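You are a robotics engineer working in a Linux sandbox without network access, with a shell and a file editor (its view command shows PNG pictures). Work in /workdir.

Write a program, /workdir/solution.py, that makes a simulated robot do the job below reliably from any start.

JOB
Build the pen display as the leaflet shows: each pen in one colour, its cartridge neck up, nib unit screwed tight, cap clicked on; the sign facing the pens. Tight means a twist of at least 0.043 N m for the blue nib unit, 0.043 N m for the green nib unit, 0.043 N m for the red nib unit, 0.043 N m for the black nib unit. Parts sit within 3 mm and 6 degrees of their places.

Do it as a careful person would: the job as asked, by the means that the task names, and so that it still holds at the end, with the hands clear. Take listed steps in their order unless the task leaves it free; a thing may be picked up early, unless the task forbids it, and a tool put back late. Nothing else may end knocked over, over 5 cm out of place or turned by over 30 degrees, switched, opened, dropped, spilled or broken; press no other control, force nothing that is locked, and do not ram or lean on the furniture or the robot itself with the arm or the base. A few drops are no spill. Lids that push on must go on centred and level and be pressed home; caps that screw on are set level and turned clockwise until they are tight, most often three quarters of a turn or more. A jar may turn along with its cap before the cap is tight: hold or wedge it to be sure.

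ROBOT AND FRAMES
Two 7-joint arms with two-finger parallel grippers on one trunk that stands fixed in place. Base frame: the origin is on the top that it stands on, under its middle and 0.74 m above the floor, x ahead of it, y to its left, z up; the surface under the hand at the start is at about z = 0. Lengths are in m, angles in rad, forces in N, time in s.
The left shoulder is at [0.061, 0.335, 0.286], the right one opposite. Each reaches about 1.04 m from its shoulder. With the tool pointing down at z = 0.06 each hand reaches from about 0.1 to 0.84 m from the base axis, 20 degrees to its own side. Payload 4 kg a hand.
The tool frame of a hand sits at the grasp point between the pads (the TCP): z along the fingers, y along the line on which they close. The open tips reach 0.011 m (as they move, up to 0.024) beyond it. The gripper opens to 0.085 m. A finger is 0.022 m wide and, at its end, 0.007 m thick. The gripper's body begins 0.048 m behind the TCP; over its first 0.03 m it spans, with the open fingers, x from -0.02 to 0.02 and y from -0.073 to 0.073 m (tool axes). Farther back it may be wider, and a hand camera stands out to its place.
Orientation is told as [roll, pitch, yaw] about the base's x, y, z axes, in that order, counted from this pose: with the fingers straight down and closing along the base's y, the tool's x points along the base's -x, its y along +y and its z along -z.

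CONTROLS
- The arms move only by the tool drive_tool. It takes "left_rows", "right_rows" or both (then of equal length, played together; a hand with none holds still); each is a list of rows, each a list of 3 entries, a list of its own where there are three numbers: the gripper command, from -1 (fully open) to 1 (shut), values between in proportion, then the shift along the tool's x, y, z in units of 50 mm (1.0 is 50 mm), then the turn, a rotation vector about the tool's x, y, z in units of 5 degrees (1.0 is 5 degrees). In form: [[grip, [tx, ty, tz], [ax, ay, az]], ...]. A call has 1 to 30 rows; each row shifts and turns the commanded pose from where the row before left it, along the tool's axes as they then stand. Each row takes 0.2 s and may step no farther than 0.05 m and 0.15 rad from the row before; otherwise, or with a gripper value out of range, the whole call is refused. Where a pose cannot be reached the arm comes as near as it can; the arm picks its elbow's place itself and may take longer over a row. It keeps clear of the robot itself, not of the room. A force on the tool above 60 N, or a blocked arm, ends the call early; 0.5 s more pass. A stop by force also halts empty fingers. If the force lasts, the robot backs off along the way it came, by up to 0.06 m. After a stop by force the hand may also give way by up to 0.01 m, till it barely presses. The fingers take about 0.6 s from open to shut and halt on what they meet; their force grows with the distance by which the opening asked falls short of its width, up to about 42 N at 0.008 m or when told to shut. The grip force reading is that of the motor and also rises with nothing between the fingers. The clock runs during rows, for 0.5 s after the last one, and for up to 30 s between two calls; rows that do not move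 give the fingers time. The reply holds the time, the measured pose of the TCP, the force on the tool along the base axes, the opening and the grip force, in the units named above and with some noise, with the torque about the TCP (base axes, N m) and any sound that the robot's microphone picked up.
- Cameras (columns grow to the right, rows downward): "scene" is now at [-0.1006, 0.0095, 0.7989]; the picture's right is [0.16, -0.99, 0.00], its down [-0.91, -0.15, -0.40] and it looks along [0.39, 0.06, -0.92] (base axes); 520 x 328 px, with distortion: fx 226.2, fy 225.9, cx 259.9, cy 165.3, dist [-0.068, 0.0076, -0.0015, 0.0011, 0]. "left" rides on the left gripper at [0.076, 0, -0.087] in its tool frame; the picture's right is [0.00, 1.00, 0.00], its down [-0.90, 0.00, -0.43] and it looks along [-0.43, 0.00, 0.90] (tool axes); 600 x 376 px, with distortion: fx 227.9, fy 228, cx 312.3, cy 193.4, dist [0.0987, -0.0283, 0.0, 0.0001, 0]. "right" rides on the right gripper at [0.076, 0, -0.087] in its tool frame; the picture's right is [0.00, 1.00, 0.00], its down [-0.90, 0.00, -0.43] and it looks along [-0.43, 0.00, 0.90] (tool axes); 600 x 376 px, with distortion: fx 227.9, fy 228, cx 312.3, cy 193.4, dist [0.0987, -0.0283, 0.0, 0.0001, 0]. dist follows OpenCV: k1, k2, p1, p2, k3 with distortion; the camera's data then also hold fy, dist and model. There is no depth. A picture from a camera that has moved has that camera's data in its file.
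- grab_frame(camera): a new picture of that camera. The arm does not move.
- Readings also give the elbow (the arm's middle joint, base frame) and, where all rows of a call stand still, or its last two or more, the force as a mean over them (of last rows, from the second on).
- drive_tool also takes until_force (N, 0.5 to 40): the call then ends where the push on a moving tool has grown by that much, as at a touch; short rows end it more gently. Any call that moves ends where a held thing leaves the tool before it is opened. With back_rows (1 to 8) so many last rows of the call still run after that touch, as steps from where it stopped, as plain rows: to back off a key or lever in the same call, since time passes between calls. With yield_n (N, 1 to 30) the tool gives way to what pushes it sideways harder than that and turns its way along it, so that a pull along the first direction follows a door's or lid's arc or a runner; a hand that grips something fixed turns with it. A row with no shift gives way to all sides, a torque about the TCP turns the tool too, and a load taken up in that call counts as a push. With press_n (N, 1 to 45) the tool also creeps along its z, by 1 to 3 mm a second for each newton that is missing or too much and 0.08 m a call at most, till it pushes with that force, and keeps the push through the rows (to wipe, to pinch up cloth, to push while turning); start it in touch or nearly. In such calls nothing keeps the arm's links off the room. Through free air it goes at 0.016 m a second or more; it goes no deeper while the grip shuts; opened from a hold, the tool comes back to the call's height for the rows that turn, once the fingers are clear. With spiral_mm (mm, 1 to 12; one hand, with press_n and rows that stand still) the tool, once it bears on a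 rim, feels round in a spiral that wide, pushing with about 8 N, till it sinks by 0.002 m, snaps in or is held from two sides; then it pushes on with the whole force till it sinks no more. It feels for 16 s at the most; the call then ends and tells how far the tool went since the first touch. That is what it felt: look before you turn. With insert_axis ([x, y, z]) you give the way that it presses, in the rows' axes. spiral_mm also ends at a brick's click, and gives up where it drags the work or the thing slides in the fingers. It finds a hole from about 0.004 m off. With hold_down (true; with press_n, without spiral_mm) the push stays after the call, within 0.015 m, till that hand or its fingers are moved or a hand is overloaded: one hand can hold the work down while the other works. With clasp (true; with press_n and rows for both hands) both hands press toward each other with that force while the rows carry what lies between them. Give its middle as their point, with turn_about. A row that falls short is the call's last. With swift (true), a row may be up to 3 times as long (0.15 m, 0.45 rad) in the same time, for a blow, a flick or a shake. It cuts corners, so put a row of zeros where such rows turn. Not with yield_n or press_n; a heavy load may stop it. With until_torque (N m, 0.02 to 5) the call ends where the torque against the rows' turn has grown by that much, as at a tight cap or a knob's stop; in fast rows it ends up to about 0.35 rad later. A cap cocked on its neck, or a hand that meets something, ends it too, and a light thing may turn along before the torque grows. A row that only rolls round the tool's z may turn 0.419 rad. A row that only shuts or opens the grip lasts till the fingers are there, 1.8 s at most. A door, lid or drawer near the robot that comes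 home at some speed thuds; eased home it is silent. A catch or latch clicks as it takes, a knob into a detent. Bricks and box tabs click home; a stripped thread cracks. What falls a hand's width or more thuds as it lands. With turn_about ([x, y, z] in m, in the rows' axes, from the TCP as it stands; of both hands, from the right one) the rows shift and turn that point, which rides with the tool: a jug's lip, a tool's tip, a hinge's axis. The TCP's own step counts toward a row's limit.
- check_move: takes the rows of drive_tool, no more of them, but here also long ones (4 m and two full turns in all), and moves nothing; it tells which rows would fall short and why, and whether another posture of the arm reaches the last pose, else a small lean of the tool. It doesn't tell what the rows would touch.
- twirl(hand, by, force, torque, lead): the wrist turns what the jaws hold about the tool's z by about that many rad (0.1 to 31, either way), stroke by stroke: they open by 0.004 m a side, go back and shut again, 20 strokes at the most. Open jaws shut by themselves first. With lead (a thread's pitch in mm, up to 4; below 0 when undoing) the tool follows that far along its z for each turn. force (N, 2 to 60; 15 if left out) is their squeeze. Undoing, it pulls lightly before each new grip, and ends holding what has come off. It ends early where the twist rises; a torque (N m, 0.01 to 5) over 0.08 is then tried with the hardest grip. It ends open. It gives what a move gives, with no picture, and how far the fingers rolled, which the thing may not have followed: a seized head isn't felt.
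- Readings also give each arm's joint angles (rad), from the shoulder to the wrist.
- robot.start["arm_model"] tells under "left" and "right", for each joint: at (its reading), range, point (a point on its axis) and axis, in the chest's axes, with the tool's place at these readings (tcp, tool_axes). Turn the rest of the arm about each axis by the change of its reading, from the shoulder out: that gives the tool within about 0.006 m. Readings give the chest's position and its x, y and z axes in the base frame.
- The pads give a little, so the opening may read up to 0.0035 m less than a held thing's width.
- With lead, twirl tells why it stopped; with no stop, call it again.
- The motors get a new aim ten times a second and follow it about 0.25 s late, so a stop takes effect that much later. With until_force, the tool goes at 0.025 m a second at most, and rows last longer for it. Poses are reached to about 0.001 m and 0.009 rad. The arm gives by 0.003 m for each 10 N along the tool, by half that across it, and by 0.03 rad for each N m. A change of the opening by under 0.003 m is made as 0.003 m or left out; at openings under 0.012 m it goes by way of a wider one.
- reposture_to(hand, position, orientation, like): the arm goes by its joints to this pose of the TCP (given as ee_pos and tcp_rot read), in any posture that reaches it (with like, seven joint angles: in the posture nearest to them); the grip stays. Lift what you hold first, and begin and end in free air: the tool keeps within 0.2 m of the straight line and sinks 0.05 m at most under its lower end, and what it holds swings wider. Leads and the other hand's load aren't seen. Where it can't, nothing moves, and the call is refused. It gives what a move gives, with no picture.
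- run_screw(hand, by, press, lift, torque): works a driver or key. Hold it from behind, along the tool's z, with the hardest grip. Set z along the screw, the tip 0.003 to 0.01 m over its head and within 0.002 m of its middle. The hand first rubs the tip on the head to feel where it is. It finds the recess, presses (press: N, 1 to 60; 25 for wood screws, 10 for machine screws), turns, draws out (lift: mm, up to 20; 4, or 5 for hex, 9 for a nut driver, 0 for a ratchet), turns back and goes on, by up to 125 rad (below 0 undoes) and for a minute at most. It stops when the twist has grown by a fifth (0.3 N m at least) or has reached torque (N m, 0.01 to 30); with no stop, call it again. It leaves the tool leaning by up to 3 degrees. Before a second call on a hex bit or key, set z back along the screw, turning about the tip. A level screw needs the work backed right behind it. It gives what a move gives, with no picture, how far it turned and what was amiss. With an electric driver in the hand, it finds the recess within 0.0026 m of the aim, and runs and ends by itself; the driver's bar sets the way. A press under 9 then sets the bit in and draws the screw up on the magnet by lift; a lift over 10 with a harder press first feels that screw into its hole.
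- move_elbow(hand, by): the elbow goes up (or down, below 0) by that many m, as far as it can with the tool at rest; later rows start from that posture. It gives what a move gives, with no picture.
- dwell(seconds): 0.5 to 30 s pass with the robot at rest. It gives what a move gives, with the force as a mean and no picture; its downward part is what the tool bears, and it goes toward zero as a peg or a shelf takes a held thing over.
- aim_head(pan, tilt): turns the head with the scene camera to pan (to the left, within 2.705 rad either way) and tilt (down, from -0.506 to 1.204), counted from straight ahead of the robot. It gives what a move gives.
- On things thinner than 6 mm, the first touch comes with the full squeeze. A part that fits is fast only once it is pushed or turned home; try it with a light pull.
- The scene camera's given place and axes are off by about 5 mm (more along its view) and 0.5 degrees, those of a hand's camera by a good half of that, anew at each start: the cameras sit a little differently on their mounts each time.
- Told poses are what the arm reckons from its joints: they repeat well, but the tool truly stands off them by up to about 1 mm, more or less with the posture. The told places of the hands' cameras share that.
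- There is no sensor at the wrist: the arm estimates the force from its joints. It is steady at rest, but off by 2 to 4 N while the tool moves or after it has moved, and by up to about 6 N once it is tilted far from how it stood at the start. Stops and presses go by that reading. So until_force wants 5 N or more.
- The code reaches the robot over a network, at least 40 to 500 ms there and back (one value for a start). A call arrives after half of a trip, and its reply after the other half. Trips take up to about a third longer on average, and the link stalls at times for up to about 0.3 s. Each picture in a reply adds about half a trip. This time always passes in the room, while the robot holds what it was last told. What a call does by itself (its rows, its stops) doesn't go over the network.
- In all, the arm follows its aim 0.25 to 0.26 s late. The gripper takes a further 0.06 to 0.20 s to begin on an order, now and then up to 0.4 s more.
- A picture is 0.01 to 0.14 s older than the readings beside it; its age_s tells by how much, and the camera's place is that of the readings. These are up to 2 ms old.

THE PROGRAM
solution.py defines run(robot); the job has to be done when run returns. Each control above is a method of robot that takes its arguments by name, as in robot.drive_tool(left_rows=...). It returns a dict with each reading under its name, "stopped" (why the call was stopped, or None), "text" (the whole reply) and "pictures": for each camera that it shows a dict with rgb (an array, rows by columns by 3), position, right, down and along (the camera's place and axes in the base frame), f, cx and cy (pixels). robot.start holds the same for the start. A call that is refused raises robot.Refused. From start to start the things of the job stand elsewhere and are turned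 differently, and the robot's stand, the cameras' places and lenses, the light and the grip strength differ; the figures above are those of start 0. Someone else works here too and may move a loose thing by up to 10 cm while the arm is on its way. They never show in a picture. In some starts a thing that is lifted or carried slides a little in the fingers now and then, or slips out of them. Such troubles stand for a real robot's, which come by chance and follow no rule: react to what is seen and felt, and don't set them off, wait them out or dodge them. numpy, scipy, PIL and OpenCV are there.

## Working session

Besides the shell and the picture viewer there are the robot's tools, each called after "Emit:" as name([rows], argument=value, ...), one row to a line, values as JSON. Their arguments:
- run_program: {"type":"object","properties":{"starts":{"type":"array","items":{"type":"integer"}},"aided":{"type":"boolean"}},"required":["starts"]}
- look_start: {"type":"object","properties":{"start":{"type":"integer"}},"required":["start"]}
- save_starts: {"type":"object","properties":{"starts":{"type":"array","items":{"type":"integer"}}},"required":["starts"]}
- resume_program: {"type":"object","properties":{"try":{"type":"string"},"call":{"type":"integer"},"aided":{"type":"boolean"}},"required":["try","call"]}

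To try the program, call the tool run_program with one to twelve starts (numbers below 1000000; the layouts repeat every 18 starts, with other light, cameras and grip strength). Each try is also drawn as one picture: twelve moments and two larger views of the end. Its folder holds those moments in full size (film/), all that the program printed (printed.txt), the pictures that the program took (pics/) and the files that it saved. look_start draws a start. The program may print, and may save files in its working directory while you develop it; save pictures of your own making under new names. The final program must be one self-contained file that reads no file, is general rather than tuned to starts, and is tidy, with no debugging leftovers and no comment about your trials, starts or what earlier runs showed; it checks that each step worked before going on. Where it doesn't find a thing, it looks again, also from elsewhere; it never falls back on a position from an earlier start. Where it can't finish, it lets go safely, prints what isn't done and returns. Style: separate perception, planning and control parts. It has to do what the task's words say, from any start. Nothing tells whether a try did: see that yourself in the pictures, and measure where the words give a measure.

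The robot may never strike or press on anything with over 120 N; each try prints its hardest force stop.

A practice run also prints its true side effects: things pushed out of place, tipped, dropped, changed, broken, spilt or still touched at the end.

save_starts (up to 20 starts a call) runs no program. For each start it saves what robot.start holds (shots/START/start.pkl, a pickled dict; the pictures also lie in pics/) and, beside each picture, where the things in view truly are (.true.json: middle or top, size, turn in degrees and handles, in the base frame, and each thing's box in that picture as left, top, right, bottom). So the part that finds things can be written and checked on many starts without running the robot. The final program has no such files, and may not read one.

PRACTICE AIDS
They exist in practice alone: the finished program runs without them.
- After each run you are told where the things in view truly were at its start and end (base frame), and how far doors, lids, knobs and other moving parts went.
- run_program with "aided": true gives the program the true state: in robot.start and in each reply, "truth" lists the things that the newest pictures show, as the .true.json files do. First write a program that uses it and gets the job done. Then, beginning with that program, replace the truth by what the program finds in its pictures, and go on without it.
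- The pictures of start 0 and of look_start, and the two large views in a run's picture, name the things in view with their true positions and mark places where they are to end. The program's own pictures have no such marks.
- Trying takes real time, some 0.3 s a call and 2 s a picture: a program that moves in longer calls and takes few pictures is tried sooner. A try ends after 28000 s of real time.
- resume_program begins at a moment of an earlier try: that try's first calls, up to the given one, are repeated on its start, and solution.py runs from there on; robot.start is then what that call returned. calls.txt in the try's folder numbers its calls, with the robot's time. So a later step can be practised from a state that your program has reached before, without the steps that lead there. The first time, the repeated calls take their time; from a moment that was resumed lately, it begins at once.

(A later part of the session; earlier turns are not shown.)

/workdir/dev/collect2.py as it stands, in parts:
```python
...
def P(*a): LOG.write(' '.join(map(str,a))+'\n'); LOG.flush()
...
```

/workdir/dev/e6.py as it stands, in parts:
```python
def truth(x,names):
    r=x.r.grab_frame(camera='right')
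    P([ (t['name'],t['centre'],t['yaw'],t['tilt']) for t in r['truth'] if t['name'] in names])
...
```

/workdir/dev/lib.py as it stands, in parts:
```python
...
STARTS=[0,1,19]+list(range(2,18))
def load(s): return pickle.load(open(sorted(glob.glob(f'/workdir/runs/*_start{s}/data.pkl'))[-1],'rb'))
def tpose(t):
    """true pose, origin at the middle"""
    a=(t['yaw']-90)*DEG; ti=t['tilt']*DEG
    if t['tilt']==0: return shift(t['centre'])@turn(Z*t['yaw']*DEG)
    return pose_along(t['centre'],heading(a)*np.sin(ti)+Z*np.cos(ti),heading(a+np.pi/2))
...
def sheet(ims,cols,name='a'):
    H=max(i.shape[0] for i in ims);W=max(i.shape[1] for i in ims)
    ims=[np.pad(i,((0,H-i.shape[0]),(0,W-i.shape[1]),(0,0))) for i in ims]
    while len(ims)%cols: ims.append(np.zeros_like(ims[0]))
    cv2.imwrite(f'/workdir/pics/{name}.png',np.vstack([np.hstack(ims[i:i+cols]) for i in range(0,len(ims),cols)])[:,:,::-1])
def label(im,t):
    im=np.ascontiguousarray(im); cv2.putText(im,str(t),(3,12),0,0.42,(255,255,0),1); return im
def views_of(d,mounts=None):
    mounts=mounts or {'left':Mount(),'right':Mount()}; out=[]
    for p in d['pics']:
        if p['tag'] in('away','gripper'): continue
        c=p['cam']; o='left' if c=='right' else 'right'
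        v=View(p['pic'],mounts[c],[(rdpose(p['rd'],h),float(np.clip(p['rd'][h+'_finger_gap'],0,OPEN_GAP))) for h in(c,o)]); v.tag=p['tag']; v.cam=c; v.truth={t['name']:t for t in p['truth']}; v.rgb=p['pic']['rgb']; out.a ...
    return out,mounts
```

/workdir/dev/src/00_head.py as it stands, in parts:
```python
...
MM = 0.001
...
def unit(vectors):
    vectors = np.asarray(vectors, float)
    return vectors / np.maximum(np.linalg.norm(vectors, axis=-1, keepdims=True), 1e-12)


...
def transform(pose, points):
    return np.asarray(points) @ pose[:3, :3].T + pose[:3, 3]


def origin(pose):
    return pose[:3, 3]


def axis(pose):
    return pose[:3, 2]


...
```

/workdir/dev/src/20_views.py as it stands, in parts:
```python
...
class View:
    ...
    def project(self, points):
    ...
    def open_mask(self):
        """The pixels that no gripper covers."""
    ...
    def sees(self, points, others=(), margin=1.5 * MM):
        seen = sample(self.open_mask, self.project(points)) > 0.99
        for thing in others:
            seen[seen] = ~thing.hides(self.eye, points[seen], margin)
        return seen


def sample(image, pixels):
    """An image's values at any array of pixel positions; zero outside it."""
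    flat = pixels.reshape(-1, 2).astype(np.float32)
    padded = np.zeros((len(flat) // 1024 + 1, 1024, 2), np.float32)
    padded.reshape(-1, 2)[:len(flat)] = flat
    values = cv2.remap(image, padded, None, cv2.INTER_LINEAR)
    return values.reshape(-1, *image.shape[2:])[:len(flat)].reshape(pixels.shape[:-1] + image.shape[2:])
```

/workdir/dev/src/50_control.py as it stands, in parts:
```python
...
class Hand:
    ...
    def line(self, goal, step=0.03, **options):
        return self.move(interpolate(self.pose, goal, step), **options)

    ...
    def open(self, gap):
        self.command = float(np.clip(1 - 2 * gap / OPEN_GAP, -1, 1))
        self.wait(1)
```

View /workdir/pics/a.png

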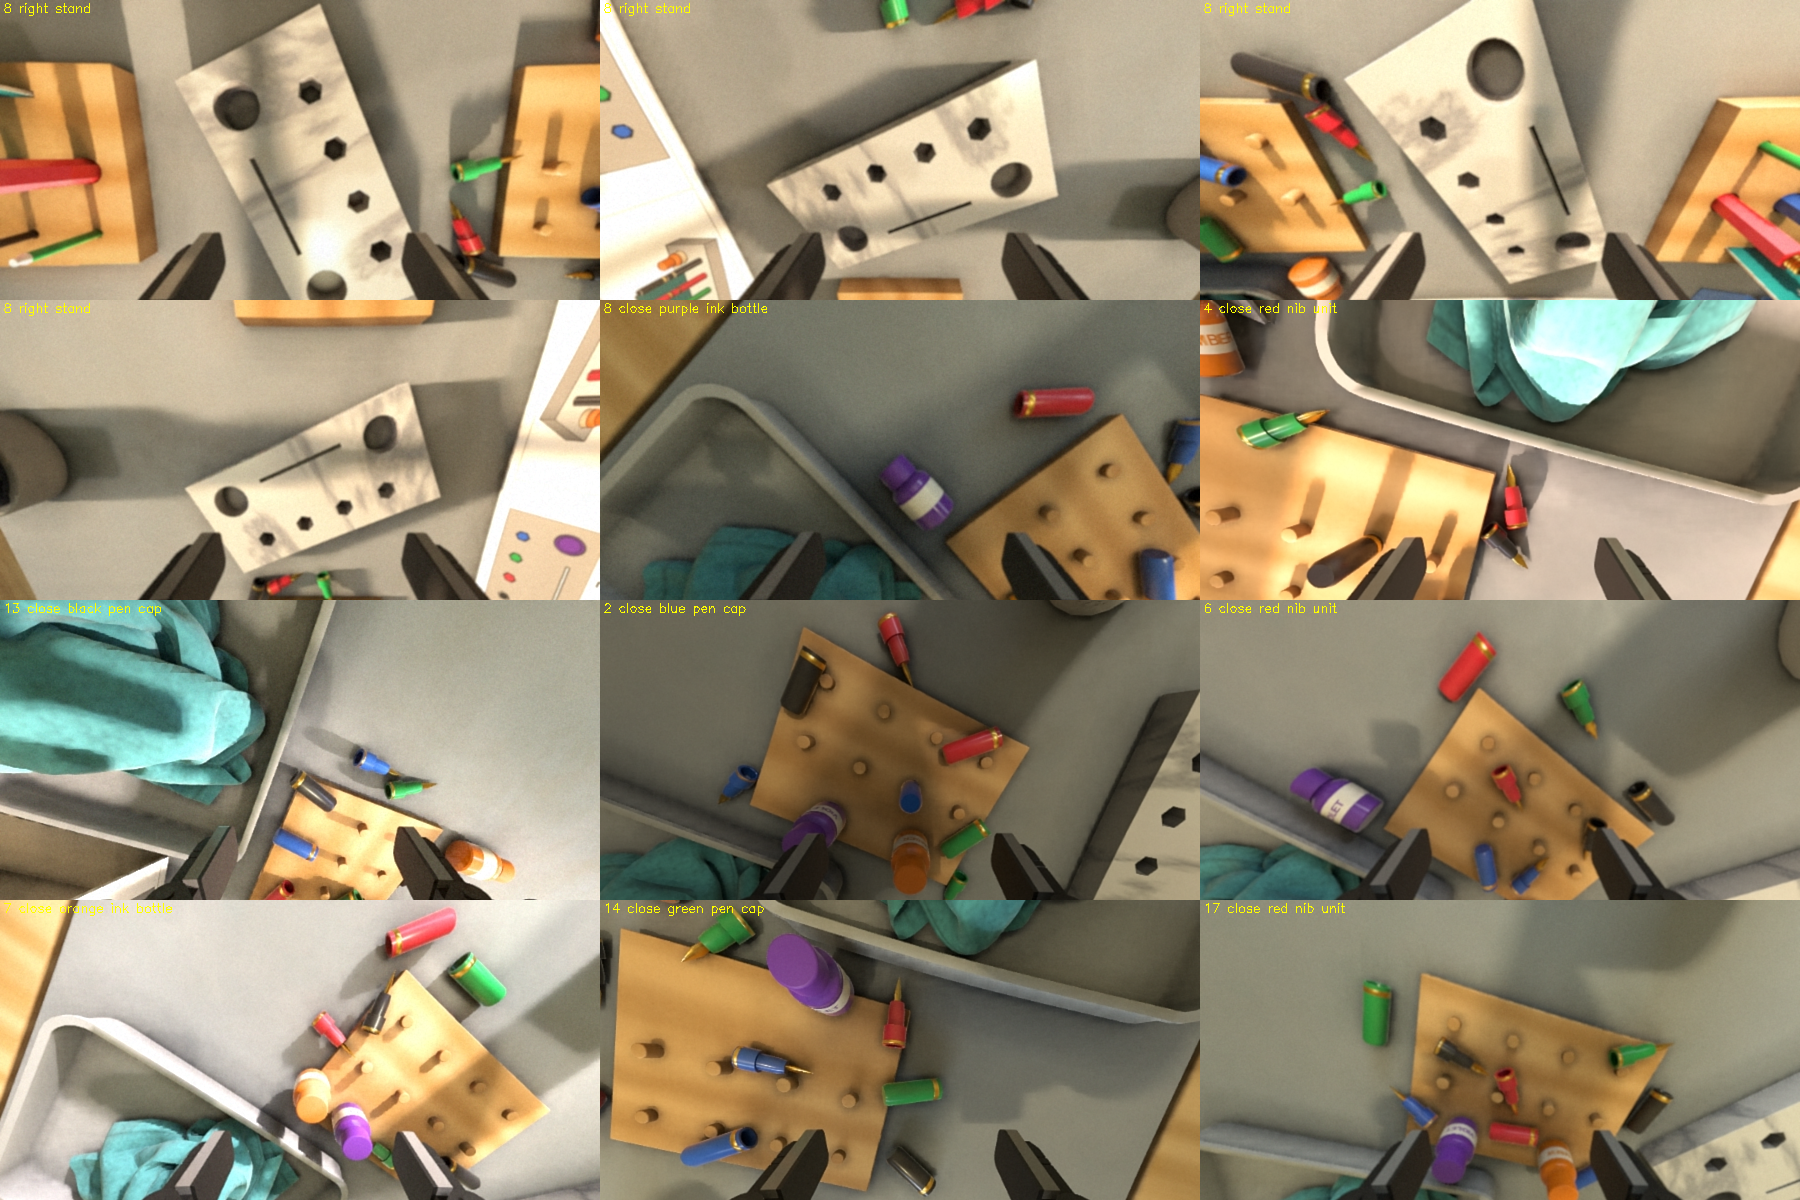

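```bash
cd /workdir; cat > /tmp/a.py <<'EOF'
exec(open('/workdir/dev/lib.py').read())
M=pickle.load(open('dev/mounts.pkl','rb')); C={}
for s in (0,3,5,9,10,11,12,15,16,19):
    V,m=views_of(load(s))
    for c in m: m[c].correction=M[s][c]; m[c].calibrated=True
    for v in V:
        for n,t in v.truth.items():
            if not any(k in n for k in('bottle','nib','pen cap','cartr','pen barrel')): continue
            T=tpose(t); r=origin(T)-v.eye; ang=abs(unit(r)@axis(T))
            if v.sees(transform(T,np.array([[0,0,-.03],[0,0,.03],[.02,0,0],[-.02,0,0]]))).all(): C.setdefault(n.split()[-1],[]).append((np.linalg.norm(r)*(1+3*ang*ang),s,v,T))
ims=[]
for k in('bottle','unit','cap'):
    for _,s,v,T in sorted(C[k],key=lambda x:x[0])[:5]:
        L={'bottle':58,'unit':51,'cap':47}[k]; res=.17
        u,w=np.meshgrid(np.arange(-25,25,res),np.arange(65,-5,-res)); side=unit(np.cross(origin(T)-v.eye,axis(T)))
        uv=v.project(origin(T)+(u[...,None]*side+(w[...,None]-L/2)*axis(T))*MM).astype(np.float32)
        im=cv2.remap(v.rgb,uv[...,0],uv[...,1],cv2.INTER_CUBIC); o=im.copy()
        for q in range(-100,100,5):
            col=(255,255,0) if q%10==0 else (0,255,255)
            cv2.line(o,(round((q+25)/res),0),(round((q+25)/res),900),col,1); cv2.line(o,(0,round((65-q)/res)),(900,round((65-q)/res)),col,1)
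        ims.append(label(cv2.addWeighted(im,.8,o,.2,0),f'{s} {np.linalg.norm(origin(T)-v.eye):.2f} {unit(origin(T)-v.eye)@axis(T):.2f}'))
sheet(ims,5)
EOF
python /tmp/a.py
```

```text
(no output)
```

View /workdir/pics/a.png

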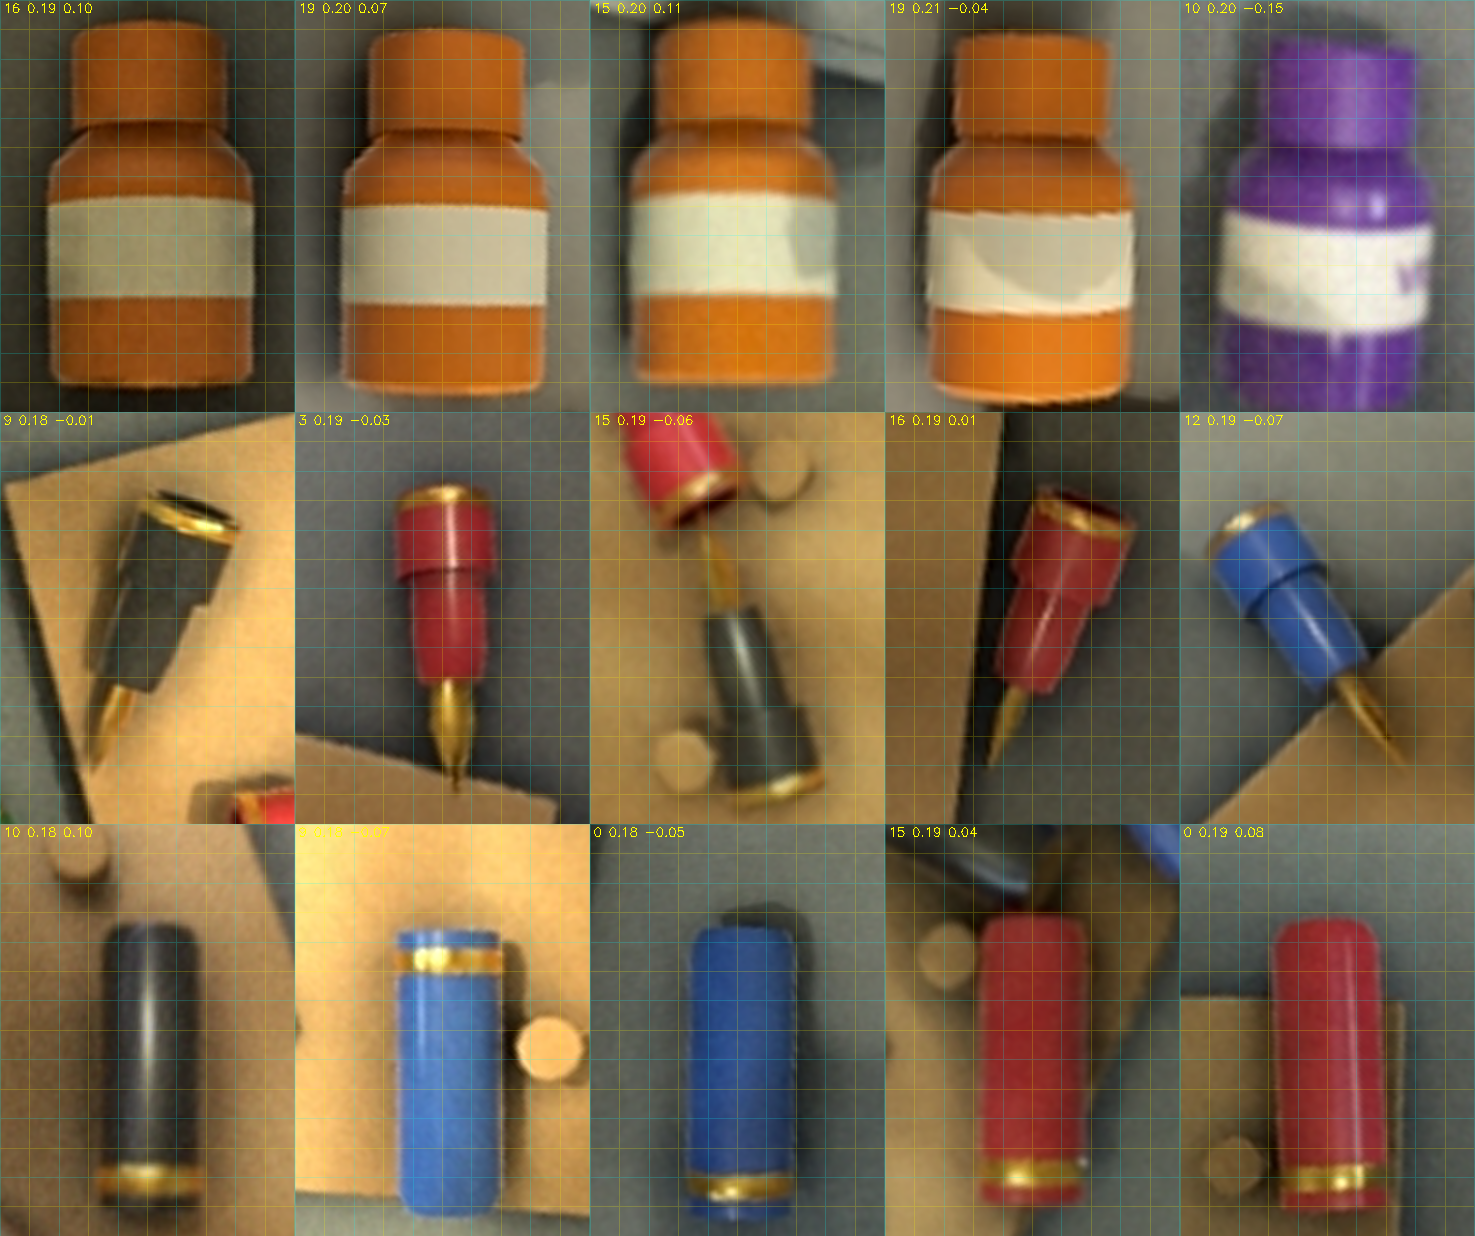

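```bash
cd /workdir; cat > /tmp/a.py <<'EOF'
exec(open('/workdir/dev/lib.py').read())
M=pickle.load(open('dev/mounts.pkl','rb')); C={}; rng=np.random.default_rng(0)
for s in STARTS:
    d=load(s); V,m=views_of(d)
    for c in m: m[c].correction=M[s][c]; m[c].calibrated=True
    for v in V:
        if v.tag in('stand','leaflet'): continue
        px=v.image[::4,::4][v.open_mask[::4,::4]>0]; sat=1-px.min(1)/(px.max(1)+1); g=px[(sat<.33)&(px.max(1)<245)&(px.max(1)>40)]
        wb=np.median(g/g.mean(1,keepdims=True),0); lev=np.median(g.mean(1)); im=v.image/wb
        loc=cv2.medianBlur(np.clip(im.max(2),0,255).astype(np.uint8),61).astype(np.float32)
        def add(k,P):
            ok=v.sees(P)
            if ok.any(): uv=v.project(P[ok]); C.setdefault(k,[]).append(np.c_[sample(im,uv),sample(loc,uv)])
        add('table',np.array([[.1,.1,0],[.12,0,0],[.3,.55,0]])+rng.normal(0,.01,(3,3))*[1,1,0])
        for n,t in v.truth.items():
            if 'tilt' not in t:
                if 'cloth' in n or 'shirt' in n: add(n,np.array(t['centre'])+rng.normal(0,.012,(3,3)))
                continue
            T=tpose(t); c=origin(T)
            if 'pen cap' in n or 'nib' in n: add(n.split()[0],c+rng.uniform(-1,1,(3,3))*.0035)
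            elif 'bottle' in n and t['tilt']==0: add(n.split()[0],c+[0,0,.025]+rng.uniform(-1,1,(3,3))*.005)
            elif 'barrel rack' in n: add('wood',transform(T,rng.uniform(-1,1,(3,3))*[.1,.01,0]+[0,-.07,.012]))
            elif 'sign' in n: add('teal',c+[0,0,.045]+rng.uniform(-1,1,(3,3))*[0,.03,.003])
img=np.full((1000,1500,3),255,np.uint8)
cols=dict(table=(150,150,150),blue=(0,0,255),green=(0,170,0),red=(255,0,0),black=(0,0,0),purple=(150,0,200),orange=(255,120,0),wood=(190,170,90),teal=(0,160,160)); cols['blue cloth']=(120,170,255); cols['teal t-shirt']=(0,230,200)
for k in ['table','wood','blue cloth','teal t-shirt','teal','blue','green','red','purple','orange','black']:
    a=np.vstack(C[k]).astype(np.float32); h=cv2.cvtColor(np.ascontiguousarray(a[None,:,:3]),cv2.COLOR_RGB2HSV)[0]; hue=(h[:,0]+40)%360-40
    print(k,len(a),'hue',np.percentile(hue,[5,25,50,75,95]),'sat',np.percentile(h[:,1],[5,25,50,75,95]),'val/loc',np.percentile(h[:,2]/a[:,3],[5,25,50,75,95]),'rgb',np.median(a[:,:3],0))
    for (x,y) in zip((hue+40)*4,500-h[:,1]*500): cv2.circle(img,(int(x),int(y)),1,cols[k],-1)
    for (x,y) in zip(h[:,2]/a[:,3]*600,1000-h[:,1]*490): cv2.circle(img,(int(x),int(y)),1,cols[k],-1)
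sheet([img],1)
EOF
python /tmp/a.py
```

```text
table 448 hue [ 27.92  43.09 178.28 221.84 255.03] sat [0.01 0.02 0.04 0.06 0.4 ] val/loc [0.91 0.99 1.   1.02 1.08] rgb [141.14 139.49 138.2 ]
wood 47 hue [28.45 30.93 31.81 32.56 34.15] sat [0.27 0.39 0.43 0.46 0.49] val/loc [1.   1.08 1.17 1.24 1.32] rgb [213.53 168.51 121.08]
blue cloth 31 hue [214.83 217.26 218.29 221.06 224.25] sat [0.45 0.55 0.6  0.63 0.67] val/loc [0.68 0.84 1.06 1.22 1.76] rgb [ 62.42  98.21 154.16]
teal t-shirt 97 hue [172.21 180.46 184.05 187.28 190.93] sat [0.34 0.42 0.45 0.48 0.53] val/loc [0.65 0.96 1.02 1.05 1.25] rgb [ 57.74 104.35 106.48]
teal 445 hue [ 32.7   37.24 138.14 189.86 193.63] sat [0.07 0.13 0.21 0.61 0.72] val/loc [0.74 0.95 1.09 1.46 1.82] rgb [130.14 132.71 119.5 ]
blue 1460 hue [221.02 222.58 223.7  225.07 229.25] sat [0.39 0.53 0.59 0.63 0.68] val/loc [0.69 0.99 1.16 1.35 1.65] rgb [ 57.05  80.54 141.88]
green 1419 hue [108.22 124.5  130.18 134.18 141.63] sat [0.36 0.48 0.54 0.59 0.64] val/loc [0.61 0.85 0.99 1.13 1.38] rgb [ 54.11 116.31  64.45]
red 1009 hue [-8.93 -3.05 -0.98  0.57  4.11] sat [0.46 0.62 0.69 0.72 0.75] val/loc [0.81 1.14 1.3  1.48 1.79] rgb [161.47  50.57  52.69]
purple 457 hue [269.48 271.4  272.77 274.08 276.84] sat [0.46 0.56 0.58 0.6  0.63] val/loc [0.96 1.03 1.12 1.25 1.45] rgb [107.02  60.47 145.26]
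orange 369 hue [25.63 26.66 27.33 28.48 35.53] sat [0.62 0.81 0.84 0.85 0.88] val/loc [1.04 1.22 1.43 1.68 2.01] rgb [187.36 101.4   30.01]
black 848 hue [ -6.69  26.09  32.63  38.92 284.7 ] sat [0.04 0.08 0.16 0.23 0.43] val/loc [0.32 0.42 0.52 0.68 1.02] rgb [57.71 52.6  48.99]
```

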